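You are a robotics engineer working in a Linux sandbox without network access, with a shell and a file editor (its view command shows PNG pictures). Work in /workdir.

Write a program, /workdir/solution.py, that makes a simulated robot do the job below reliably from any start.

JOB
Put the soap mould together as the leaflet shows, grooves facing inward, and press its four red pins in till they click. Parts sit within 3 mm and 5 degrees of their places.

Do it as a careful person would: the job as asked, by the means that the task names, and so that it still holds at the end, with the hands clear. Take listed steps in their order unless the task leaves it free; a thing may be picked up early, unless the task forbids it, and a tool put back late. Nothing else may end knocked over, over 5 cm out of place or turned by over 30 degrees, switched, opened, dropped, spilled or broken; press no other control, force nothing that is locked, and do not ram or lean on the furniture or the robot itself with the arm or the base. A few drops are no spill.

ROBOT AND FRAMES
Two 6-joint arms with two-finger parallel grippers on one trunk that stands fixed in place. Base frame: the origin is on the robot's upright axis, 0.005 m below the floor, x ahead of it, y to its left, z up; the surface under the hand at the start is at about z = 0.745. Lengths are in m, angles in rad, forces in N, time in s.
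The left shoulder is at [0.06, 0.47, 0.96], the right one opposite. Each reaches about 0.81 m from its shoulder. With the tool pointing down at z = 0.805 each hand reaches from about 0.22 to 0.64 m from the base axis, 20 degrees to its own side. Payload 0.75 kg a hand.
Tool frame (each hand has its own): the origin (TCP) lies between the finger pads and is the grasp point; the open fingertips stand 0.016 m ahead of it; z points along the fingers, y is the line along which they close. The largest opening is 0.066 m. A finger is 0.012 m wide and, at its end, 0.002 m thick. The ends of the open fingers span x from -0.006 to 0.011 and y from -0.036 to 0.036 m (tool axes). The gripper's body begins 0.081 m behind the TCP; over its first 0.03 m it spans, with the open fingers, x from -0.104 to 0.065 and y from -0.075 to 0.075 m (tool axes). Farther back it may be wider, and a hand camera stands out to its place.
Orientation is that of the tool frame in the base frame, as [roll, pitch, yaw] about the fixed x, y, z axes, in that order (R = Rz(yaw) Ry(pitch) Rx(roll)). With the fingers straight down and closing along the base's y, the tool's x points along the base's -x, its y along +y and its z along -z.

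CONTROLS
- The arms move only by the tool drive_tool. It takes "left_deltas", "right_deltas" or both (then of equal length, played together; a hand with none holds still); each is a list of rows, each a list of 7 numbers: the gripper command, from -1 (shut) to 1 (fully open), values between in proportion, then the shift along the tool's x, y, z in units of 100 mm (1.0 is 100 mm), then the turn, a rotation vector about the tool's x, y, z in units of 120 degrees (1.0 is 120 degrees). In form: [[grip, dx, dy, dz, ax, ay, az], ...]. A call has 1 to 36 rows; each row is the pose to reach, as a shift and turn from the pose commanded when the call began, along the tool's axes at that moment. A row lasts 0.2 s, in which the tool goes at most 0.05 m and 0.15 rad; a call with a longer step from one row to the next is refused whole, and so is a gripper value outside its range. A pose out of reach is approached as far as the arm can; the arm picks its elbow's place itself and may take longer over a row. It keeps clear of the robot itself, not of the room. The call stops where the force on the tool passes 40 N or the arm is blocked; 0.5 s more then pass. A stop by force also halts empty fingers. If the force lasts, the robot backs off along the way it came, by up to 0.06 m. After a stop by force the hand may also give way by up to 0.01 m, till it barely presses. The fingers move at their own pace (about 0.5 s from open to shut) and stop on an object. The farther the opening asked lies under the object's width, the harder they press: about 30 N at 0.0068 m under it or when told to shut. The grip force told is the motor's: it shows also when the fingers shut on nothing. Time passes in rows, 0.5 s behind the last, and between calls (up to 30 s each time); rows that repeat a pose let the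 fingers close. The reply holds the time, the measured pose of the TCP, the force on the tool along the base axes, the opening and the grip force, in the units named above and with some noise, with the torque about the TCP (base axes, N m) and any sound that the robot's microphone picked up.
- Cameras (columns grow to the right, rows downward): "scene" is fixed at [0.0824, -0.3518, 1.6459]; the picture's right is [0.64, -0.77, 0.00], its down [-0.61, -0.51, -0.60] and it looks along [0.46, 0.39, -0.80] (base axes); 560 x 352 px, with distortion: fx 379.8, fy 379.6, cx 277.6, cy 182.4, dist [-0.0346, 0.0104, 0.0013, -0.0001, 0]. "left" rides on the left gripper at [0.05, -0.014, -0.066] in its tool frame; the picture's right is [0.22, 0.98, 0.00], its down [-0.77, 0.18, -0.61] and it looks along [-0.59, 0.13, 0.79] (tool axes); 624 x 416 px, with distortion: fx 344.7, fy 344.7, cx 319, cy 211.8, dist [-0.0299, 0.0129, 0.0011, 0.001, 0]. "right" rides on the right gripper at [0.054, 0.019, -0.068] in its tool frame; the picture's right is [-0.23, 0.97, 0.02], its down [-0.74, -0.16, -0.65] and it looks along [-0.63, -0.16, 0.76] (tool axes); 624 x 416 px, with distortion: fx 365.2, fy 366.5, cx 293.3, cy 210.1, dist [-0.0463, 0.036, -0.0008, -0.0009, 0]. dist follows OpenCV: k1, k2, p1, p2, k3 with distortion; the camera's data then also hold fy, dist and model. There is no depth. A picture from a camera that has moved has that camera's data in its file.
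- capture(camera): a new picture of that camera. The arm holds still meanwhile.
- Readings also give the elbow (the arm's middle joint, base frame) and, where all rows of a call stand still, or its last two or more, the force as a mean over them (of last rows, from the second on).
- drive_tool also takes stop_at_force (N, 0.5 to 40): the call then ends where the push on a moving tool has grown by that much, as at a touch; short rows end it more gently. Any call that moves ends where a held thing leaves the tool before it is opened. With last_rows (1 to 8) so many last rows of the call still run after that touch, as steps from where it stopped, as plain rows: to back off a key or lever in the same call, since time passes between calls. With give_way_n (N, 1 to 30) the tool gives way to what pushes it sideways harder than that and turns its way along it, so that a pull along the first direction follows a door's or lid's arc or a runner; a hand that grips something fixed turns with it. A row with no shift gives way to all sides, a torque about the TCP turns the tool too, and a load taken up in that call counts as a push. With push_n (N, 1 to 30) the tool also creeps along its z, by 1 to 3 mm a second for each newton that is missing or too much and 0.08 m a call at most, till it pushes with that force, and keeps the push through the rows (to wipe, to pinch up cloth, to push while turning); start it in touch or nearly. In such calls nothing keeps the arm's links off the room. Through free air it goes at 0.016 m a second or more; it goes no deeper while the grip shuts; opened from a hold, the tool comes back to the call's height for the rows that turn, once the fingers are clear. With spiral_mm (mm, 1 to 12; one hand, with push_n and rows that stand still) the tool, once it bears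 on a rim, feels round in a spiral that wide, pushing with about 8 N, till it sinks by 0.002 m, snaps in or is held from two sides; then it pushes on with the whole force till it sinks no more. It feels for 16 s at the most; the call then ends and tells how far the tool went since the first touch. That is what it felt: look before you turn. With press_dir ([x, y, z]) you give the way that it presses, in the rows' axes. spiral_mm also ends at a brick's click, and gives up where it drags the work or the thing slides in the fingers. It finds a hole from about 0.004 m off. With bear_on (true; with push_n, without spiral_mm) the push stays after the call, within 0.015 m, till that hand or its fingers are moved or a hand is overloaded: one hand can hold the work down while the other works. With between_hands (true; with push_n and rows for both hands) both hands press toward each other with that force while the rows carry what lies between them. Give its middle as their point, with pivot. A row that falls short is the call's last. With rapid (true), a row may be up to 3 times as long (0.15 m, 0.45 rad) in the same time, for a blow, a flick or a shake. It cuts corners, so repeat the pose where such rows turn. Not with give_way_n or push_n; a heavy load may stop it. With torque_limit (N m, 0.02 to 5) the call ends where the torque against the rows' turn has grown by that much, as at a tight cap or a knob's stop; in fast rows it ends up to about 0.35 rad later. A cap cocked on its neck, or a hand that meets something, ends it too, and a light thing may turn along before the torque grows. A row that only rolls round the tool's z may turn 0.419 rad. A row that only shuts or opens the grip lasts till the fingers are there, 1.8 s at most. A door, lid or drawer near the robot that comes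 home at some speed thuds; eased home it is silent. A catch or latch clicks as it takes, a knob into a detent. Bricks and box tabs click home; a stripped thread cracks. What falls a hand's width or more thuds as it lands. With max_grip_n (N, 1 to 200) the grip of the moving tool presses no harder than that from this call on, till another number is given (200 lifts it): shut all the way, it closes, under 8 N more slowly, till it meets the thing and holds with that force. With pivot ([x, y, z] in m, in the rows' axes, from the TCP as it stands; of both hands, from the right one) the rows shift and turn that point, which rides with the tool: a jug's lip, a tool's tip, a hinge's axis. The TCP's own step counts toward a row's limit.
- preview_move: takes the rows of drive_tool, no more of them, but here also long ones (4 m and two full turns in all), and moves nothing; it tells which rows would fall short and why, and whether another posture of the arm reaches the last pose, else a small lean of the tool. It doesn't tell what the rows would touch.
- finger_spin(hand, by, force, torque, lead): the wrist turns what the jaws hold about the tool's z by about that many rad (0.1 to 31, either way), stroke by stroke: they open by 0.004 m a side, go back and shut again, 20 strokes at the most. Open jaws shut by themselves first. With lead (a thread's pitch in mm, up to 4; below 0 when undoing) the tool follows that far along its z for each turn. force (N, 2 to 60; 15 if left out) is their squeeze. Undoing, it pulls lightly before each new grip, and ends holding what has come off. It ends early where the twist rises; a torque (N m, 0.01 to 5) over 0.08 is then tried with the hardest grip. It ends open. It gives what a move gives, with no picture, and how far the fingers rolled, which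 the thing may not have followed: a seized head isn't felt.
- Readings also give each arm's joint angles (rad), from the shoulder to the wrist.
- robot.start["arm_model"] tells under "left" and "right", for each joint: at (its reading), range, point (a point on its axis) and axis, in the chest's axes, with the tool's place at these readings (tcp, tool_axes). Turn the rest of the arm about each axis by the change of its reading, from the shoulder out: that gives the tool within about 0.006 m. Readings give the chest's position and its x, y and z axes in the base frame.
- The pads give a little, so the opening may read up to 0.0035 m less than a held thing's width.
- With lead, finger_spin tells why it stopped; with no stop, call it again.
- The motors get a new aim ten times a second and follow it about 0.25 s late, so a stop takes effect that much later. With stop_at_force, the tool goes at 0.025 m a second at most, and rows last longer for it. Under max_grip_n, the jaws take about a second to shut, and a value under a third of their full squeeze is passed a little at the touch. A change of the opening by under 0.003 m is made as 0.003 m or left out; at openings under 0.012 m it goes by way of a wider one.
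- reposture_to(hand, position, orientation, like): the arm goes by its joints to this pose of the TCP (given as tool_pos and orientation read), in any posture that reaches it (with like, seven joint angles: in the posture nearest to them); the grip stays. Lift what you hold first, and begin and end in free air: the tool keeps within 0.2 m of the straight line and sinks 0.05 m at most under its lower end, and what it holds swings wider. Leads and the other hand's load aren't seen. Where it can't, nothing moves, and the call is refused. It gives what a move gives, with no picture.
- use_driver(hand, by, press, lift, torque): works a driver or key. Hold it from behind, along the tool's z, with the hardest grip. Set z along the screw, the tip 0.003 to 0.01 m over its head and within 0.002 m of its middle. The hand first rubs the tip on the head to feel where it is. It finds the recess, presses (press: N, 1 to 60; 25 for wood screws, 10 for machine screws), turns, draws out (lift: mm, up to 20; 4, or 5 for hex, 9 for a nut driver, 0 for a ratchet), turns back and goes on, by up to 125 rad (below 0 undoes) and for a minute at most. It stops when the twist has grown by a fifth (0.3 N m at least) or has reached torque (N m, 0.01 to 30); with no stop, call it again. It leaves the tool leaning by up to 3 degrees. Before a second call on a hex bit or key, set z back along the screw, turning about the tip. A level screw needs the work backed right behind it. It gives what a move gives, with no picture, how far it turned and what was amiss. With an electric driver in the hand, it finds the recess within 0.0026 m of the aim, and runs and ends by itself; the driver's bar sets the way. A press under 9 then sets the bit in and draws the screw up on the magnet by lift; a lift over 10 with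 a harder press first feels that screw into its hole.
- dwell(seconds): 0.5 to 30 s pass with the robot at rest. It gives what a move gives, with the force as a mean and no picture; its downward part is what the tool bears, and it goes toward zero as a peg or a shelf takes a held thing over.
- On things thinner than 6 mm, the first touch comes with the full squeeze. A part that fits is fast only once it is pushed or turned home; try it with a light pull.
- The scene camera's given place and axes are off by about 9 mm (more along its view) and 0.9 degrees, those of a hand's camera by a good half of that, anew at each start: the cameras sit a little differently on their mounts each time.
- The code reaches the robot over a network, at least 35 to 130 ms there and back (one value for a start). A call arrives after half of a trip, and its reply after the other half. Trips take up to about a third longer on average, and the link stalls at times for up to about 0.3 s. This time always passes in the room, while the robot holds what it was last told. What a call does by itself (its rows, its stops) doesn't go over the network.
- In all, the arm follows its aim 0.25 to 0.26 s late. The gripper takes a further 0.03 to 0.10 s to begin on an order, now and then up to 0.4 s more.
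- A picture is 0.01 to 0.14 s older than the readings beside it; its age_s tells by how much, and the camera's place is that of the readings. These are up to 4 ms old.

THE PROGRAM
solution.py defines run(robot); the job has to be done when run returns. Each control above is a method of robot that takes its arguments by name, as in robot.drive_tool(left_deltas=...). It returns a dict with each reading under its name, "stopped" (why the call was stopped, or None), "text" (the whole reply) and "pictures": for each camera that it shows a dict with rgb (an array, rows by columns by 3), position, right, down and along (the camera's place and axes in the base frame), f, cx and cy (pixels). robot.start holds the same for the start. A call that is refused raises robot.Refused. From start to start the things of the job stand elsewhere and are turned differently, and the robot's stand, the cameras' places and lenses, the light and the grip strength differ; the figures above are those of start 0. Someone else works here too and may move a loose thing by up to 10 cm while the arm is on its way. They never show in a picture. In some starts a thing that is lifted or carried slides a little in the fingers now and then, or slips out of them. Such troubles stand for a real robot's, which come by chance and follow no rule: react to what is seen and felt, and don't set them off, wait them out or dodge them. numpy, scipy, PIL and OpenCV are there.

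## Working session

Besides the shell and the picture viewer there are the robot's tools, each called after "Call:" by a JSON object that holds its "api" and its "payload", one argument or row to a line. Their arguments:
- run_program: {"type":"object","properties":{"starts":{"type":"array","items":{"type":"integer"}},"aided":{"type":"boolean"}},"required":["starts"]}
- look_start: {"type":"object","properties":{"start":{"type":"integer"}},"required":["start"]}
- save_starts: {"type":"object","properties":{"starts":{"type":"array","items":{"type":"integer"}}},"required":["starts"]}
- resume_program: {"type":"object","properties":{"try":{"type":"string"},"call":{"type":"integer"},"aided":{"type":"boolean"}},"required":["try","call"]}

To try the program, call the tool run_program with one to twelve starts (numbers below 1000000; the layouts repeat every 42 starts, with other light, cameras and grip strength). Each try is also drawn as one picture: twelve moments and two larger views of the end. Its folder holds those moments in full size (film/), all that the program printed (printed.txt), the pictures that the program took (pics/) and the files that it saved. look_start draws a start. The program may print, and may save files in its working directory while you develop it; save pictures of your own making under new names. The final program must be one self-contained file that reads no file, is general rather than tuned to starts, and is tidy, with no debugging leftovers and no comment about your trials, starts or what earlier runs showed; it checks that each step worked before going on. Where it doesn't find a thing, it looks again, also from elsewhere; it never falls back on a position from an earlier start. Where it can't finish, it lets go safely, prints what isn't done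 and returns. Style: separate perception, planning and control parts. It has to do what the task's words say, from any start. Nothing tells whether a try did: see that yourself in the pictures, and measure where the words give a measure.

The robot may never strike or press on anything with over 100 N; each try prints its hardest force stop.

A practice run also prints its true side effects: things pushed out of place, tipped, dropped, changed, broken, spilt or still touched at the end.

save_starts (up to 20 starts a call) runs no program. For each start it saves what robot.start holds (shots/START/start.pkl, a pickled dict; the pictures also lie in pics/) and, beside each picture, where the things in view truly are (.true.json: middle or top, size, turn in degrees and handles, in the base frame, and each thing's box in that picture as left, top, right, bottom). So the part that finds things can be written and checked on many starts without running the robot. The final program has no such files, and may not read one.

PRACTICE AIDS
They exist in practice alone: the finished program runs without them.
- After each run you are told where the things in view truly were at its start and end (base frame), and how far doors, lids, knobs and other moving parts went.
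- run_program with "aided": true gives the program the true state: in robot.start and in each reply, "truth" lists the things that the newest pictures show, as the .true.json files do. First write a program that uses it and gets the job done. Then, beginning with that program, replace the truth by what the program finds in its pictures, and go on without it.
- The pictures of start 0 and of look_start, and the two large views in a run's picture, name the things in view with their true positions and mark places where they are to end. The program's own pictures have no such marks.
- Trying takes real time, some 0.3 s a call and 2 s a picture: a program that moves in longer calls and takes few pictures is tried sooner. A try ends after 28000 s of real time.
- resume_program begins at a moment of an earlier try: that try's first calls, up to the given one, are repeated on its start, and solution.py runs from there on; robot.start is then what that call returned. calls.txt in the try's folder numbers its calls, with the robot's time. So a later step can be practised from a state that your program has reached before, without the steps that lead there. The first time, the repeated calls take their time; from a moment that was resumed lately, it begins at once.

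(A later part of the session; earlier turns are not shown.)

```bash
cd /workdir && cat src/a_*.py src/b_*.py src/c_*.py
```

```text
"""Assembles the soap mould: long walls, short walls, pins, long dividers, short dividers.

Both arms are first calibrated on pictures of the mould's base. One hand then carries each part,
by way of the table or of the other hand where reach demands it, while the free hand's camera
watches it into its place.

Sections: geometry, models, perception, planning, control, and the job itself.
"""
import itertools
from contextlib import suppress
from dataclasses import dataclass

import cv2
import numpy as np
from scipy.optimize import least_squares, linear_sum_assignment
from scipy.spatial.transform import Rotation

MM = 1e-3
DEG = np.pi / 180
SIDES = ("left", "right")


class Setback(Exception):
    """A step did not work out; the caller may look again and retry."""


# ==================================================================================================
# Geometry: poses are 4 x 4 matrices; a twist is a shift and a rotation vector along the base axes
# ==================================================================================================

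def frame(rotation=np.eye(3), position=(0, 0, 0)):
    rotation, position = np.asarray(rotation), np.asarray(position)
    pose = np.zeros(np.broadcast_shapes(rotation.shape[:-2], position.shape[:-1]) + (4, 4))
    pose[..., :3, :3], pose[..., :3, 3], pose[..., 3, 3] = rotation, position, 1
    return pose


def shift(x=0.0, y=0.0, z=0.0):
    return frame(position=np.stack(np.broadcast_arrays(x, y, z), -1))


def turn(axis, angle):
    i, j = {"x": (1, 2), "y": (2, 0), "z": (0, 1)}[axis]
    pose = np.zeros(np.shape(angle) + (4, 4)) + np.eye(4)
    pose[..., i, i] = pose[..., j, j] = np.cos(angle)
    pose[..., j, i], pose[..., i, j] = np.sin(angle), -np.sin(angle)
    return pose


def inverse(pose):
    back = np.swapaxes(pose[..., :3, :3], -1, -2)
    return frame(back, -(back @ pose[..., :3, 3:])[..., 0])


def apply(pose, points):
    """Points (n x 3, or a single one) carried by a pose or by each of a stack of poses."""
    points = np.asarray(points, float)
    if points.ndim == 1:
        return pose[..., :3, :3] @ points + pose[..., :3, 3]
    return points @ np.swapaxes(pose[..., :3, :3], -1, -2) + pose[..., None, :3, 3]


def nudge(pose, twist):
    """The pose shifted, and turned about its own origin, by a twist."""
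    twist = np.asarray(twist, float)
    spin = Rotation.from_rotvec(twist[..., 3:]).as_matrix()
    return frame(spin @ pose[..., :3, :3], pose[..., :3, 3] + twist[..., :3])


def offset(pose, origin):
    """The twist that nudges origin to pose."""
    spin = Rotation.from_matrix(pose[..., :3, :3] @ np.swapaxes(origin[..., :3, :3], -1, -2))
    return np.concatenate([pose[..., :3, 3] - origin[..., :3, 3], spin.as_rotvec()], -1)


def length(vectors):
    return np.linalg.norm(vectors, axis=-1)


def unit(vectors):
    return vectors / (length(vectors)[..., None] + 1e-12)


def grid(*axes):
    """All combinations of the given values, one to a row."""
    return np.stack(np.meshgrid(*axes, indexing="ij"), -1).reshape(-1, len(axes))


def span(reach, step):
    """Evenly spaced values from -reach to reach, with 0 among them."""
    count = int(round(reach / step))
    return np.arange(-count, count + 1) * step


def yaw_of(pose):
    return np.arctan2(pose[..., 1, 0], pose[..., 0, 0])


def box_distance(points, low, high):
    """Signed distance of points from an axis-aligned box."""
    beyond = np.maximum(low - points, points - high)
    x, y, z = beyond[..., 0], beyond[..., 1], beyond[..., 2]
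    outside = np.sqrt(np.maximum(x, 0) ** 2 + np.maximum(y, 0) ** 2 + np.maximum(z, 0) ** 2)
    return outside + np.minimum(np.maximum(np.maximum(x, y), z), 0)


def box_entry(origin, rays, low, high):
    """How far rays go till they enter an axis-aligned box (inf if never), and the same per axis."""
    a, b = (low - origin) / rays, (high - origin) / rays
    near, far = np.minimum(a, b), np.maximum(a, b)
    enter = np.maximum(np.maximum(near[..., 0], near[..., 1]), near[..., 2])
    leave = np.minimum(np.minimum(far[..., 0], far[..., 1]), far[..., 2])
    return np.where((enter < leave) & (leave > 0), enter, np.inf), near
# ==================================================================================================
# Models: the arms and hands
# ==================================================================================================

SHOULDER = {"left": (0.06, 0.47, 0.96), "right": (0.06, -0.47, 0.96)}
UPPER_ARM, ELBOW_CRANK, FOREARM, WRIST_TO_TCP = 0.30585, 0.19595, 0.3, 0.1998
JOINT_LOW = np.array([-1.9, -1.0, 0.48, -2.4, 0.28, -2.97])  # well off the ends and singularities
JOINT_HIGH = np.array([1.9, 1.2, 2.6, 2.4, 2.12, 2.97])
REST = np.array([0, -0.4, 2.15, 0, 1.3, 0])  # a posture out of the way
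PLATFORM = np.array([[-1, -1, 0], [0.183, 1, 0.826]])  # kept free round the robot's body
FINGERTIP = 0.016  # ahead of the TCP
FULL_OPENING, EMPTY_OPENING = 0.066, 0.0009

# Expected size of the errors that calibration finds: joint zeros, shoulder mount, camera mount.
ERROR_SPREAD = np.array([0.012] * 3 + [0.035] * 3 + [0.005, 0.005, 0.002, 0.004, 0.004]
                        + [0.005] * 3 + [0.005] * 3)

# Cross-sections of a finger: z, half width, inner face, outer face (from the edge of the opening).
FINGER = np.array([[16, 6, 0, 2.2], [0, 12, 1.2, 7.5], [-20, 20, 2.8, 14], [-42, 29, 4.5, 21],
                   [-55, 28, 5.5, 25], [-62, 20, 5.5, 25], [-73, 20, 5.5, 25]]) * MM
FINGER_BALLS = np.array([[0, 2, 10, 8], [0, 4, -1, 12], [0, 7, -15, 17], [-10, 11, -34, 18],
                         [10, 11, -34, 18], [0, 14, -58, 26]]) * MM
# Balls (x, y, z, radius) round the gripper's rail, its motor, the wrist and the spare camera.
HAND_BALLS = np.array(
    [[x, y, -85, 19] for x in (-14, 12) for y in (-62, -37, -12, 12, 37, 62)]
    + [[-14, 0, -116, 32], [0, 0, -155, 42], [0, 0, -200, 40], [-55, 0, -125, 18]]
    + [[x, y, z, 17] for x, z in ((-103, -112), (-82, -121)) for y in (-11, 11)]) * MM


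def link_frames(joints):
    """The frames of the six joints and of the TCP, from the shoulder."""
    q = np.moveaxis(np.asarray(joints), -1, 0)
    steps = (turn("z", q[0]), turn("y", q[1] + ELBOW_CRANK),
             shift(z=UPPER_ARM) @ turn("y", q[2] - ELBOW_CRANK), shift(z=FOREARM) @ turn("z", q[3]),
             turn("y", q[4]), turn("z", q[5]), shift(z=WRIST_TO_TCP))
    return list(itertools.accumulate(steps, np.matmul))


def solve_joints(tcp):
    """Elbow-up joint angles for TCP poses from the shoulder; the arm is straight where too short."""
    wrist = tcp[..., :3, 3] - WRIST_TO_TCP * tcp[..., :3, 2]
    x, y, z = np.moveaxis(wrist, -1, 0)
    cosine = (x * x + y * y + z * z - UPPER_ARM ** 2 - FOREARM ** 2) / (2 * UPPER_ARM * FOREARM)
    waist, bend = np.arctan2(y, x), np.arccos(np.clip(cosine, -1, 1))
    lean = (np.arctan2(np.hypot(x, y), z)
            - np.arctan2(FOREARM * np.sin(bend), UPPER_ARM + FOREARM * np.cos(bend)))
    rest = turn("y", -lean - bend) @ turn("z", -waist) @ tcp
    return np.stack([waist, lean - ELBOW_CRANK, bend + ELBOW_CRANK,
                     np.arctan2(rest[..., 1, 2], rest[..., 0, 2]),
                     np.arccos(np.clip(rest[..., 2, 2], -1, 1)),
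                     np.arctan2(rest[..., 2, 1], -rest[..., 2, 0])], -1)


def joint_margin(joints):
    """How far the tightest joint lies inside its working range."""
    return np.minimum(joints - JOINT_LOW, JOINT_HIGH - joints).min(-1)


def finger_points(opening, heights):
    """Points on the edges of the two fingers (2 x n x 3) at these heights along the tool's z."""
    half, inner, outer = (np.interp(-heights, -FINGER[:, 0], FINGER[:, k]) for k in (1, 2, 3))
    points = np.concatenate([np.c_[x, y + opening / 2, heights]
                             for x in (-half, half) for y in (inner, outer)])
    return np.array([points, points * [1, -1, 1]])


class Arm:
    """What is known of one arm: its calibration and its present posture."""

    def __init__(self, side, eye, picture):
        self.side, self.nominal_eye = side, eye
        self.picture = picture  # any one from its camera, for the lens's data
        self.tint = 0.0  # how much redder than usual the mat looks in that camera
        self.joints = np.zeros(6)
        self.opening = FULL_OPENING
        self.load, self.hold = None, np.eye(4)  # the part in the hand, and its pose from the TCP
        self.failures = 0  # setbacks with the present grasp
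        self.set_errors(np.zeros(len(ERROR_SPREAD)))

    @property
    def rest(self):
        """The posture out of the way, turned a little inward."""
        return REST - [0.15 * np.sign(SHOULDER[self.side][1]), 0, 0, 0, 0, 0]

    def set_errors(self, errors):
        self.errors = errors
        self.mount = nudge(shift(*SHOULDER[self.side]), np.r_[errors[6:11], 0])
        self.eye = nudge(self.nominal_eye, errors[11:])

    def tool(self, joints=None):
        """Where the TCP truly is at these joint readings."""
        joints = self.joints if joints is None else joints
        return self.mount @ link_frames(joints + self.errors[:6])[-1]

    def camera(self, joints=None):
        return self.tool(joints) @ self.eye

    def solve(self, tool):
        return solve_joints(inverse(self.mount) @ tool) - self.errors[:6]

    def jacobian(self, point):
        """The twist (6 x 6, about a point) that each joint gives in the present posture."""
        links = self.mount @ np.array(link_frames(self.joints + self.errors[:6])[:6])
        axes = links[range(6), :3, [2, 1, 1, 2, 1, 2]]
        return np.c_[np.cross(axes, point - links[:, :3, 3]), axes].T

    def hand_balls(self, opening):
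        """Balls (x, y, z, radius) round the hand, in the tool's frame; the fingers' come first."""
        fingers = FINGER_BALLS + [0, opening / 2, 0, 0]
        camera = np.r_[apply(self.eye, [0, 0, -0.012]), 0.016]
        return np.vstack([fingers, fingers * [1, -1, 1, 1], camera, HAND_BALLS])

    def clears(self, part, grasps):
        """For which grasps, given in the part's frame, the hand's body stays off the part."""
        body = self.hand_balls(0)[2 * len(FINGER_BALLS):]
        return (part.distance(apply(part.pose @ grasps, body[:, :3])) - body[:, 3]).min(1) > 0.004

    def balls(self, joints=None, opening=None, loaded=False):
        """Centres and radii of coarse balls round the whole arm, in one posture or in many."""
        joints = self.joints if joints is None else joints
        hand = self.hand_balls(self.opening if opening is None else opening)
        if loaded and self.load:
            load = self.load.balls()
            hand = np.r_[hand, np.c_[apply(self.hold, load[:, :3]), load[:, 3]]]
        links = link_frames(joints + self.errors[:6])
        forearm = np.outer(np.linspace(0, 0.85 * FOREARM, 7), [0, 0, 1])
        centres = np.concatenate([apply(self.mount @ links[-1], hand[:, :3]),
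                                  apply(self.mount @ links[2], forearm)], -2)
        return centres, np.r_[hand[:, 3], [0.045] * len(forearm)]
# ==================================================================================================
# Models: the kit. Measures are in mm; all of them scale together by a factor that is measured.
# A flat part has x along it, z up and its origin under its middle; a wall's grooves face +y.
# A pin has its origin at its point and z toward its head.
# ==================================================================================================

BOARD, LINER = (287.4, 222.3, 16.75), (212.0, 148.6, 3.9)
CORNER_X, CORNER_Y = 114.0, 82.3  # the pins' holes
WALL_THICKNESS, WALL_HEIGHT = 15.3, 41.8
NOTCH_WIDTH, NOTCH_DEPTH = 17.15, 21.5
NOTCH_PLAY, LINER_PLAY = 0.9, 0.35  # from its place, how far a wall may shift in a notch or to the liner
GROOVE_WIDTH, GROOVE_DEPTH = 4.4, 3.83
LONG_GROOVES, SHORT_GROOVES = (-64.5, -21.5, 21.5, 64.5), (-25.4, 25.4)
DIVIDER_THICKNESS, DIVIDER_HEIGHT, SLOT_WIDTH, SLOT_DEPTH = 3.0, 36.9, 3.6, 19.3
PIN_LENGTH, PIN_RADIUS, HEAD_LENGTH, HEAD_RADIUS = 70.0, 3.55, 18.3, 9.55
RIM, LAP, SHAFT = BOARD[2] + WALL_HEIGHT, WALL_HEIGHT - NOTCH_DEPTH, PIN_LENGTH - HEAD_LENGTH
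PIN_SLOPE = (HEAD_RADIUS - PIN_RADIUS) / SHAFT  # of a pin that lies flat
PIN_RIMS = ((1.8, 0.0, "steel", -90, -20),  # radius, z, material, how the faces below and above it slope
            (9.2, 52.0, "red", -90, 0), (9.55, 67.0, "red", 0, 45), (6.6, 70.0, "red", 45, 90))
BLOCK, HOLDER = (172.3, 34.3, 32.0), (176.3, 95.6, 18.6)
HOLDER_FLOOR = 8.8
LEAFLET, LEAFLET_LEAN = (460.0, 30.0, 350.0), 33 * DEG  # generous: it is only to be kept clear of

COLOURS = {"mat": (95, 140, 105), "wall": (230, 170, 105), "board": (185, 128, 90),
           "white": (235, 235, 232), "blue": (95, 160, 215), "red": (220, 50, 60),
           "steel": (190, 185, 180), "block": (125, 90, 70), "holder": (80, 60, 52),
           "hole": (45, 30, 20)}
MATERIAL = {name: index for index, name in enumerate(COLOURS)}
UNPAINTED = -1


def edge_samples(points, tangents, weight, paint=UNPAINTED):
    """Rows of point, tangent, weight, and the material that is known to lie on the left."""
    rows = np.empty((len(points), 8))
    rows[:, :3], rows[:, 3:6], rows[:, 6], rows[:, 7] = points * MM, tangents, weight, paint
    return rows


def circle(count):
    """Radial and tangential unit vectors round the z axis."""
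    spokes = turn("z", np.arange(count) * 2 * np.pi / count)
    return spokes[:, :3, 0], spokes[:, :3, 1]


class Shape:
    """A rigid shape: boxes that fill it, and sample points on its edges."""
    softness = 0.0  # how blurred its edges look

    def __init__(self):
        self.boxes = np.empty((0, 2, 3))
        self.materials = np.empty(0, int)
        self.samples = np.empty((0, 8))

    @property
    def material(self):
        return list(COLOURS)[self.materials[0]]

    def outline(self, eye):
        """The edge samples that may show from this point of view."""
        return self.samples

    def add_box(self, low, high, material):
        self.boxes = np.concatenate([self.boxes, np.array([[low, high]]) * MM])
        self.materials = np.append(self.materials, MATERIAL[material])
        self.low, self.high = self.boxes[:, 0].min(0), self.boxes[:, 1].max(0)

    def add_edge(self, start, end, weight, trim):
        size, along = length(end - start), unit(end - start)
        trim = min(trim, size / 2)
        count = max(1, round((size - 2 * trim) / (1.2 if size < 6 else 2 if size < 20 else 4)))
        places = trim + (np.arange(count) + 0.5) / count * (size - 2 * trim)
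        self.samples = np.r_[self.samples, edge_samples(start + np.outer(places, along), along, weight)]

    def add_holes(self, centres, radius):
        radial, tangent = circle(14)
        rims = [edge_samples(c + radius * radial, tangent, 1.5, MATERIAL["hole"]) for c in centres]
        self.samples = np.vstack([self.samples, *rims])
        return self

    def add_solid(self, size, material, cuts=(), floor=0.0, trim=1.0, top=1.0, foot=0.3, upright=1.0):
        """A block less some box-shaped cuts; top, foot and upright weigh its kinds of edges."""
        low = np.array([-size[0] / 2, -size[1] / 2, floor])
        bounds = np.clip(np.reshape([(low, low + size), *cuts], (-1, 3)), low, low + size)
        planes = [np.unique(column) for column in bounds.T]
        middles = np.stack(np.meshgrid(*[(p[1:] + p[:-1]) / 2 for p in planes], indexing="ij"), -1)
        filled = np.ones(middles.shape[:3], bool)
        for cut_low, cut_high in cuts:
            filled &= ~((middles > cut_low) & (middles < cut_high)).all(-1)
        for i, layer in enumerate(filled):
            j, k = np.nonzero(layer)
            self.add_box((planes[0][i], planes[1][j.min()], planes[2][k.min()]),
                         (planes[0][i + 1], planes[1][j.max() + 1], planes[2][k.max() + 1]), material)
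        for axis in range(3):
            cells = np.moveaxis(np.pad(filled, 1), axis, 2).astype(int)
            convex = cells[1:, 1:] + cells[:-1, 1:] + cells[1:, :-1] + cells[:-1, :-1] == 1
            ends = np.argwhere(np.diff(convex, axis=2))
            ends = np.insert(ends[:, :2], axis, ends[:, 2], axis=1)
            for start, end in np.stack([planes[k][ends[:, k]] for k in range(3)], -1).reshape(-1, 2, 3):
                weight = upright if axis == 2 else foot if start[2] == floor else top
                if weight:
                    self.add_edge(start, end, weight, trim)
        return self


class PinShape(Shape):
    """A round pin, whose outline depends on the point of view."""
    softness = 0.8 * MM

    def __init__(self):
        super().__init__()
        neck, head = PIN_LENGTH - HEAD_LENGTH, 0.95 * HEAD_RADIUS
        self.add_box((-PIN_RADIUS, -PIN_RADIUS, 0), (PIN_RADIUS, PIN_RADIUS, neck), "steel")
        self.add_box((-head, -head, neck), (head, head, PIN_LENGTH), "red")

    def outline(self, eye):
        eye, neck, up = eye / MM, PIN_LENGTH - HEAD_LENGTH, np.array([0, 0, 1.0])
        facing, rows = unit(eye * [1, 1, 0]), []
        for sign in (-1, 1):
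            aside = sign * np.cross(up, facing)
            shaft = PIN_RADIUS * aside + np.outer(np.arange(6, neck - 1, 1.5), up)
            to_head, rays = (neck + HEAD_LENGTH / 2) * up - shaft, unit(eye - shaft)
            clear = length(np.cross(to_head, rays)) > 1.3 * HEAD_RADIUS
            rows.append(edge_samples(shaft[clear], sign * up, 0.5, MATERIAL["steel"]))
            flank = HEAD_RADIUS * aside + np.outer(np.arange(neck + 2, PIN_LENGTH - 3.5, 1.2), up)
            rows.append(edge_samples(flank, sign * up, 1.0, MATERIAL["red"]))
        for radius, height, material, *slopes in PIN_RIMS:
            radial, tangent = circle(int(8 + 3.4 * radius))
            rim = radius * radial + height * up
            lower, upper = (((np.cos(slope) * radial + np.sin(slope) * up) * (eye - rim)).sum(1) > 0
                            for slope in np.radians(slopes))
            shows = (lower != upper) & ((height > neck + 2) | (radial @ facing > -0.9))
            way = np.where(upper, 1, -1)[shows, None]
            rows.append(edge_samples(rim[shows], way * tangent[shows], 1.0, MATERIAL[material]))
        return np.vstack(rows)


def wall_shape(size, corner, grooves, notch_up):
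    cuts = [((x - GROOVE_WIDTH / 2, WALL_THICKNESS / 2 - GROOVE_DEPTH, -1),
             (x + GROOVE_WIDTH / 2, 99, 99)) for x in grooves]
    bottom, top = (WALL_HEIGHT - NOTCH_DEPTH, 99) if notch_up else (-1, NOTCH_DEPTH)
    cuts += [((x - NOTCH_WIDTH / 2, -99, bottom), (x + NOTCH_WIDTH / 2, 99, top))
             for x in (-corner, corner)]
    shape = Shape().add_solid((size, WALL_THICKNESS, WALL_HEIGHT), "wall", cuts)
    return shape.add_holes(grid((-corner, corner), [0], [bottom if notch_up else WALL_HEIGHT]), 4.3)


def divider_shape(size, material, slots, slots_up):
    bottom, top = (DIVIDER_HEIGHT - SLOT_DEPTH, 99) if slots_up else (-1, SLOT_DEPTH)
    cuts = [((x - SLOT_WIDTH / 2, -99, bottom), (x + SLOT_WIDTH / 2, 99, top)) for x in slots]
    return Shape().add_solid((size, DIVIDER_THICKNESS, DIVIDER_HEIGHT), material, cuts)


SHAPES = {
    "base": Shape().add_solid(BOARD, "board", trim=8, top=0.6, foot=0.25, upright=0)
                   .add_solid(LINER, "white", floor=BOARD[2], trim=3, foot=0, upright=0)
                   .add_holes(grid((-CORNER_X, CORNER_X), (-CORNER_Y, CORNER_Y), [BOARD[2]]), 4.0),
    "long wall": wall_shape(270.0, CORNER_X, LONG_GROOVES, True),
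    "short wall": wall_shape(206.5, CORNER_Y, SHORT_GROOVES, False),
    "long divider": divider_shape(218.2, "white", LONG_GROOVES, True),
    "short divider": divider_shape(154.9, "blue", SHORT_GROOVES, False),
    "pin": PinShape(),
    "block": Shape().add_solid(BLOCK, "block", trim=4, upright=0)
                    .add_holes(grid(LONG_GROOVES, [0], [BLOCK[2]]), 4.15),
    "holder": Shape().add_solid(HOLDER, "holder", trim=4, top=0.5, foot=0.15, upright=0),
    "leaflet": Shape().add_solid(LEAFLET, "white", top=0, foot=0, upright=0),
}


def seat(x, y, z, degrees=0):
    return shift(x * MM, y * MM, z * MM) @ turn("z", degrees * DEG)


# Where the parts belong on the base, in the leaflet's order. The base's +y points away from the robot.
SEATS = {
    "long wall": [seat(0, CORNER_Y, BOARD[2], 180), seat(0, -CORNER_Y, BOARD[2])],
    "short wall": [seat(CORNER_X, 0, BOARD[2], 90), seat(-CORNER_X, 0, BOARD[2], -90)],
    "pin": [seat(x, y, RIM - SHAFT) for y in (CORNER_Y, -CORNER_Y) for x in (-CORNER_X, CORNER_X)],
    "long divider": [seat(0, y, RIM - DIVIDER_HEIGHT) for y in SHORT_GROOVES[::-1]],
    "short divider": [seat(x, 0, RIM - DIVIDER_HEIGHT, 90) for x in LONG_GROOVES],
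}
# The heights over its seat at which each kind has to slip into, or past, the parts of another kind.
GATES = {
    "long wall": ((LINER[2], "base"),),
    "short wall": ((WALL_HEIGHT, "long wall"), (LAP, "long wall"), (LINER[2], "base")),
    "pin": ((SHAFT, "short wall"),),
    "long divider": ((DIVIDER_HEIGHT, "short wall"),),
    "short divider": ((DIVIDER_HEIGHT, "long wall"), (DIVIDER_HEIGHT - SLOT_DEPTH, "long divider")),
}


class Part:
    """One thing on the table, where it is believed to be."""

    def __init__(self, kind, pose, scale, seat=None, askew=False):
        self.kind, self.pose, self.scale = kind, pose, scale
        self.askew = askew  # whether it may be leaning on something
        self.seat = seat  # its index in SEATS once it is in the mould
        self.checked = False  # whether it has been seen to sit there properly
        self.quality = 1.0  # of the fit by which it was found
        self.pushes = 0  # that it has had to make it drop home

    @property
    def shape(self):
        return SHAPES[self.kind]

    @property
    def size(self):
        return (self.shape.high - self.shape.low) * self.scale

    @property
    def middle(self):
        return apply(self.pose, [0, 0, self.size[2] / 2])

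    @property
    def top(self):
        return apply(self.pose, [0, 0, self.size[2]])

    @property
    def corners(self):
        return apply(self.pose, grid(*zip(self.shape.low, self.shape.high)) * self.scale)

    @property
    def marks(self):
        """The points, in its own frame, by which its place is judged: the leading ones, then its top."""
        x, _, z = self.size
        ends = [[0, 0, 0]] if self.kind == "pin" else [[-x / 2, 0, 0], [x / 2, 0, 0]]
        return np.array(ends + [[0, 0, z]])

    def balls(self):
        """Balls (x, y, z, radius) that roughly fill the part, in its own frame."""
        x, y, z = self.size
        if self.kind == "pin":
            shaft = [[0, 0, h, PIN_RADIUS] for h in range(3, 52, 8)]
            head = [0, 0, PIN_LENGTH - HEAD_LENGTH / 2, HEAD_RADIUS]
            return np.array(shaft + [head]) * MM * self.scale
        radius = min(y, z) / 2
        rows = [np.linspace(radius, side - radius, int((side - 2 * radius) / 0.014 + 1.9))
                for side in (x, y, z)]
        return grid(*rows, [radius]) - [x / 2, y / 2, 0, 0]

    def gap_to(self, other):
        balls = self.balls()
        return (other.distance(apply(self.pose, balls[:, :3])) - balls[:, 3]).min()

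    def distance(self, points):
        """Signed distance of points from the part, leaving out its notches and grooves."""
        local = apply(inverse(self.pose), points) / self.scale
        shape = self.shape
        boxes = shape.boxes if len(shape.boxes) <= 2 else [(shape.low, shape.high)]
        return np.minimum.reduce([box_distance(local, *box) for box in boxes]) * self.scale


class Bench:
    """The robot's arms, the table and the things on it."""

    def __init__(self, arms, table):
        self.arms, self.table = arms, table
        self.base, self.parts = None, []
        self.homes = {}  # the base and the block as they stood before they were moved
        self.outline = np.empty((0, 2))  # of the table's top
        self.fence = np.array([0.2, -0.98, 0]), 0.62  # a wary guess at the room's wall, till it is seen
        self.setbacks, self.dice = 0, np.random.default_rng(0)

    def other(self, arm):
        return self.arms[arm is self.arms[0]]

    @property
    def mould(self):
        return [self.base] + [part for part in self.parts if part.seat is not None]

    @property
    def resting(self):
        return [part for part in self.parts if all(part is not arm.load for arm in self.arms)]

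    @property
    def loose(self):
        return [part for part in self.resting if part.seat is None and part.kind not in ("base", "leaflet")]

    @property
    def strays(self):
        """The loose parts that lie on the base, in the way."""
        reach = np.array(BOARD[:2]) / 2 * MM * self.base.scale
        return [part for part in self.loose if part.kind in SEATS and
                (np.abs(apply(inverse(self.base.pose) @ part.pose, part.balls()[:, :3])[:, :2]) < reach).all(1).any()]

    @property
    def open_seats(self):
        taken = [(part.kind, part.seat) for part in self.parts if part.checked]
        return [(kind, k) for kind in SEATS for k in range(len(SEATS[kind])) if (kind, k) not in taken]

    @property
    def due_seats(self):
        """The open seats whose turn it is."""
        return [seat for seat in self.open_seats if seat[0] == self.open_seats[0][0]]

    def whim(self, count):
        """Random costs, growing with the setbacks in a row, so that a plan that failed isn't repeated."""
        return self.setbacks * self.dice.random(count)

    def inset(self, point):
        """How far a point lies inside the table's outline."""
        return cv2.pointPolygonTest(self.outline, (float(point[0]), float(point[1])), True)

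    def seat_pose(self, kind, index):
        local = SEATS[kind][index]
        return self.base.pose @ frame(local[:3, :3], local[:3, 3] * self.base.scale)

    def misses(self, part):
        """How far a seated part's marks are off their places, along the seat's axes."""
        return apply(inverse(self.seat_pose(part.kind, part.seat)) @ part.pose, part.marks) - part.marks

    def sits(self, part):
        """Whether a seated part is near enough its place; all but bare long walls are held in it if down."""
        bare = part.kind == "long wall" and self.is_free(part)
        limits = (5, 5, 2.4) if not bare else (2.2, 3.6, 2.4) if part.checked else (1.6, 2.6, 2.4)
        misses = self.misses(part) / MM
        return (np.c_[np.abs(misses[:, :2]), misses[:, 2]] < limits).all()

    def is_free(self, part):
        """Whether a seated part could be taken out again."""
        covered = any(mate == part.kind for other in self.mould[1:] for _, mate in GATES[other.kind])
        return not covered and part.kind != "pin"

    def judge(self, part):
        """Counts a part that has been measured in its seat as done, as yet to be pushed, or as loose."""
        note("PLACED", part.kind, part.seat, self.sits(part), self.misses(part) / MM)  #DBG
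        if part.kind == "pin":
            *aside, height = self.misses(part)[0] / MM
            stays = length(aside) < 5
            part.checked = stays and height < (2.5 if part.checked else 1.0)
        else:
            part.checked = self.sits(part) or not self.is_free(part)
            lodged = (np.abs(self.misses(part)) < np.array([14, 6, LAP + 7]) * MM).all()
            stays = part.checked or lodged and part.kind == "short wall"
        part.seat = part.seat if stays else None

    def crossings(self, kind, index, gate):
        """Where a seat meets the parts at one of its gates: the points as they should be and as they are."""
        seat, (height, mate_kind), pairs = self.seat_pose(kind, index), gate, []
        if mate_kind == "base":
            reach = np.abs(SEATS[kind][index][:3, 0]) @ LINER / 2
            return np.array([apply(seat, grid((-reach, reach), [0], [height]) * MM * self.base.scale)] * 2)
        for mate in self.mould[1:]:
            home = self.seat_pose(mate.kind, mate.seat)
            along, across, up = apply(inverse(home) @ seat, [0, 0, height * MM * mate.scale])
            if mate.kind == mate_kind and (kind != "pin" or abs(across) < 0.01):
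                pairs.append([apply(pose, [along, 0, up]) for pose in (home, mate.pose)])
        return np.swapaxes(pairs, 0, 1)

    def berth(self, kind, index, gate):
        """A seat's pose, moved with the parts that it meets at one of its gates."""
        points = self.crossings(kind, index, gate)[..., :2]
        (proper, actual), lines = points.mean(1), (points[:, -1] - points[:, 0]) @ [1, 1j]
        motion = shift(*actual) @ turn("z", np.angle(lines[1] * lines[0].conj())) @ shift(*-proper)
        return motion @ self.seat_pose(kind, index)

    def clearance(self, centres, radii, ignore=(), table=True):
        """How far each set of balls stays from the furniture and the resting things."""
        gaps = np.minimum(centres[..., 2] - self.table if table else 1.0, box_distance(centres, *PLATFORM))
        gaps = np.minimum(gaps, self.fence[1] - centres @ self.fence[0])
        for part in self.resting:
            if part not in ignore:
                low, high = part.corners.min(0) - 0.08, part.corners.max(0) + 0.08
                near = (centres[..., 2] < high[2]) & (centres[..., 0] > low[0])
                near &= (centres[..., 1] > low[1]) & (centres[..., 1] < high[1])
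                gaps[near] = np.minimum(gaps[near], part.distance(centres[near]))
        return (gaps - radii).min(-1)
```

```bash
cd /workdir && cat src/g_*.py
```

```text
# ==================================================================================================
# Planning: ways through free air, and places to look from
# ==================================================================================================

ELBOW_ROOM = 0.025  # kept from everything in free air
JOINT_PACE = np.array([1.6, 1.6, 1.3, 1.0, 1.0, 1.0])  # relative time that a radian takes


def travel(start, goal):
    return length((goal - start) * JOINT_PACE)


def gap_between(first, second):
    """The gap between two sets of balls, or between each pair of many."""
    (a, a_radii), (b, b_radii) = first, second
    squares = (a * a).sum(-1)[..., :, None] + (b * b).sum(-1)[..., None, :] - 2 * a @ b.swapaxes(-1, -2)
    return (np.sqrt(np.abs(squares)) - a_radii[:, None] - b_radii).min((-1, -2))


def rooms(bench, arm, joints):
    """In each of these postures, the room to the things, over the table and to the other arm."""
    balls = arm.balls(joints, loaded=True)
    aloft = (balls[0][..., 2] - balls[1]).min(-1) - bench.table - WALL_HEIGHT * MM  # over things unknown
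    apart = gap_between(balls, bench.other(arm).balls(loaded=True))
    return np.stack([bench.clearance(*balls), aloft, apart], -1)


def joint_path(corners, step):
    legs = [np.linspace(a, b, int(travel(a, b) / step) + 2)[1:] for a, b in zip(corners, corners[1:])]
    return np.vstack([corners[0], *legs])


def plan_transit(bench, arm, goal):
    """Postures by way of which the arm gets to the goal without touching anything, or None."""
    start, lift = arm.joints, np.array([0, -1, 0, 0, 0, 0])
    ends, vias = rooms(bench, arm, np.array([start, goal])), [[]]
    for amount in (0.08, 0.16, 0.3, 0.5):
        first, last = start + amount * lift, goal + amount * lift
        vias += [[first], [last], [(first + last) / 2], [first, last]]
        for waist in (start[0], goal[0], 0):
            vias.append([first, np.r_[waist, REST[1:3], (start + goal)[3:] / 2], last])
    scatter = np.random.default_rng(0).normal(size=(40, 6)) * [0.3, 0.3, 0.3, 0.6, 0.4, 0.6]
    vias += [[start + 0.1 * lift, (start + goal) / 2 + 0.3 * lift + s, goal + 0.1 * lift] for s in scatter]
    tools = arm.tool(np.array([start, goal]))
    exits = arm.solve(np.array([tools @ shift(z=-0.07), shift(-0.05, 0, 0.05) @ tools, shift(z=0.07) @ tools]))
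    vias += [[first, last] for first in (start, *exits[:, 0]) for last in (*exits[:, 1], goal)]
    vias += [[first, REST + 1.5 * s, last] for first, last in exits[:2] for s in scatter]
    ways = [np.array([start, *(np.clip(q, JOINT_LOW, JOINT_HIGH) for q in via), goal]) for via in vias]
    for way in sorted(ways, key=lambda way: travel(way[:-1], way[1:]).sum()):
        path = joint_path(way, 0.06)
        needed = (ends[:, None] + 0.06 * travel(way[[0, -1], None], path)[..., None]).min(0)
        if (rooms(bench, arm, path) > np.minimum(needed, ELBOW_ROOM) - 0.003).all():
            return way
    return None


def plan_retreat(bench, arm):
    """The pose to which an open hand draws back from the other hand's load."""
    angle, distance = grid(np.arange(-45, 46, 15) * DEG, (0.05, 0.07, 0.09, 0.11)).T
    goals, halfway = (arm.tool() @ shift(far * np.sin(angle), 0, -far * np.cos(angle))
                      for far in (distance, distance / 3))
    other, postures = bench.other(arm), arm.solve(goals)
    free = np.minimum(rooms(bench, arm, postures).min(1), ELBOW_ROOM)
    free += np.minimum(gap_between(arm.balls(arm.solve(halfway)), other.balls()), 0.01)
    merit = free + np.minimum(joint_margin(postures), 0.05) - 0.01 * np.abs(angle) - 0.05 * distance
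    return goals[merit.argmax()]


def viewpoints(arm, target, distances, slants):
    """Postures from which the camera has the target in the part of its picture that is free."""
    bearings = [(distance, slant, azimuth) for distance in distances for slant in np.multiply(slants, DEG)
                for azimuth in np.linspace(0, 2 * np.pi, int(24 * np.sin(slant)) + 1, endpoint=False)]
    distance, slant, azimuth = np.array(bearings).T[..., None]
    cameras = (shift(*target) @ turn("z", azimuth) @ turn("y", slant + np.pi) @ shift(z=-distance)
               @ turn("z", np.arange(0, 360, 20) * DEG) @ turn("x", -0.25))
    joints = arm.solve(cameras.reshape(-1, 4, 4) @ inverse(arm.eye))
    return joints[joint_margin(joints) > 0.1]


def first_free(bench, arm, postures, others=()):
    """The first of these postures that has room, also when the other arm takes some other postures."""
    other, blocked = bench.other(arm), []
    for batch in np.array_split(postures, len(postures) // 40 + 1):
        x, y, _ = arm.tool(batch)[:, :3, 3].T
        free = (rooms(bench, arm, batch).min(1) > 1.2 * ELBOW_ROOM) & (x < 0.72) & (np.abs(y) < 0.6)
        for joints in others:
            free &= gap_between(arm.balls(batch), other.balls(joints, loaded=True)) > ELBOW_ROOM
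        for posture in batch[free]:
            if all(travel(posture, each) > 0.8 for each in blocked):
                if not other.load or plan_transit(bench, arm, posture) is not None:
                    return posture
                blocked.append(posture)
    raise Setback(f"the {arm.side} hand finds no place to look from")


def plan_look(bench, arm, target, distance, earlier=()):
    """A handy posture to look down on a target, from another direction than the earlier views."""
    postures = viewpoints(arm, target, (distance, 1.3 * distance), (0, 12, 24, 36, 48))
    sight = arm.camera(postures)[:, :3, 3] - target
    cost = 0.3 * travel(arm.joints, postures) - 3 * unit(sight)[:, 2] + 2 * length(sight) / distance
    for view in earlier:
        cost += 4 * np.maximum(0.55 - length(unit(sight) - unit(view.pose[:3, 3] - target)), 0)
    return first_free(bench, arm, postures[np.argsort(cost + 2 * bench.whim(len(cost)))])


def levers(points, pivot):
    """How each point moves (3 x 6) with a twist about the pivot."""
    return np.array([np.c_[np.eye(3), np.cross(point - pivot, np.eye(3))] for point in points])


def plan_watch(bench, arm, others, part=None):
    """A posture from which to measure best where a part is; by default, the other hand's load.

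    The other arm will take the given postures; the first of them is the one that matters most.
    """
    holder, lens = bench.other(arm), View(arm.picture, [arm], arm)
    part = part or Part(holder.load.kind, holder.tool(others[0]) @ holder.hold, holder.load.scale)
    scene = [other for other in bench.resting if other is not part]
    rows = part.shape.outline(np.array([1.0, 0, 1]))
    rows = rows[np.linspace(0, len(rows) - 1, 36).astype(int)]
    points, tangents = apply(part.pose, rows[:, :3] * part.scale), rows[:, 3:6] @ part.pose[:3, :3].T
    postures = viewpoints(arm, part.middle, (0.15, 0.19, 0.24, 0.3, 0.38), (15, 30, 42, 54, 64, 73))
    cameras = arm.camera(postures)
    local, rays = apply(inverse(cameras), points), cameras[:, None, :3, 3] - points
    pixels, directions, distances = lens.pixels(local), unit(rays), length(rays)
    shows = np.all([lens.shows(pixels + step) for step in grid((-12, 12), (-12, 12))], 0)
    for centre, radius in zip(*holder.balls(others[0])):
        along = np.clip((directions * (centre - points)).sum(-1), 0, distances)
        shows &= length(points + along[..., None] * directions - centre) > 1.15 * radius
    for k, point in enumerate(points):
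        shows[:, k] &= cast_rays(point, directions[:, k], scene)[0] > distances[:, k]
    normals = np.cross(tangents, directions) * (shows / (0.002 * distances))[..., None]
    slopes = np.einsum("nka,kai->nki", normals, levers(points, part.pose[:3, 3]))
    prior = hold_spread(holder.tool(others[0]), part)
    covariance = np.linalg.inv(slopes.swapaxes(1, 2) @ slopes + np.linalg.inv(prior))
    marks = levers(apply(part.pose, part.marks[:-1]), part.pose[:3, 3]) * [[1], [1], [0.6]]
    variance = np.einsum("mai,nij,maj->nm", marks, covariance, marks, optimize=True)
    sight = directions.mean(1)
    grazing = np.maximum(0.5 - np.abs(sight @ part.pose[:3, 1]), 0) * (part.kind != "pin")
    grazing += 1.5 * np.maximum(0.42 - sight[:, 2], 0)  # against the room's edges
    grazing += 3 * np.maximum(0.62 - sight[:, 2], 0) * (part.kind == "long divider")  # white on white
    cost = np.sqrt(variance.max(1)) / MM + 0.025 * travel(arm.joints, postures) + grazing - 0.4 * shows.mean(1)
    posture = first_free(bench, arm, postures[np.argsort(cost + 2 * bench.whim(len(cost)))], others)
    k = np.argmin(length(postures - posture)); note(" watcher", np.sqrt(variance[k].max()) / MM, shows[k].mean(), rays[k].mean(0) @ part.pose[:3, :3] / MM)  #DBG
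    return posture


def plan_calibration(bench, arm, count):
    """Postures that show the base and together tell most about the arm's errors, in a handy order."""
    middle = bench.base.middle
    postures = viewpoints(arm, middle, (0.2, 0.27, 0.36), (0, 15, 30, 45))
    centres, radii = arm.balls(postures)
    safe = (centres[..., 2] - radii).min(1) > bench.table + 0.11
    safe &= (apply(inverse(bench.base.pose), centres)[..., 1] + radii).max(1) < 0.1
    postures = postures[safe & (np.abs(postures[:, 3]) < 1.6)]
    postures = postures[rooms(bench, arm, postures).min(1) > 0.05]
    errors, cameras = arm.errors, arm.camera(postures)
    changed = [motion @ cameras for motion in (*shift(*0.03 * np.eye(3)), turn("z", 0.03))]
    changed.append(frame(cameras[:, :3, :3], middle + 1.03 * (cameras[:, :3, 3] - middle)))
    for change in np.diag(ERROR_SPREAD):
        arm.set_errors(errors + change)
        changed.append(arm.camera(postures))
    arm.set_errors(errors)
    slopes = [offset(poses, cameras) / np.repeat(CAMERA_SLACK, 3) for poses in changed]
    gains = np.einsum("ink,jnk,n->nij", slopes, slopes, 0.25 / length(cameras[:, :3, 3] - middle))
    known, chosen = np.eye(len(slopes)), []
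    for _ in range(count):
        worth = np.linalg.slogdet(known + gains)[1]
        worth[chosen] = -np.inf
        chosen.append(worth.argmax())
        known += gains[chosen[-1]]
    chosen.sort(key=lambda k: postures[k, 5])
    trip = [postures[chosen.pop(0)]]
    while chosen:
        trip.append(postures[chosen.pop(travel(trip[-1], postures[chosen]).argmin())])
    return trip
```

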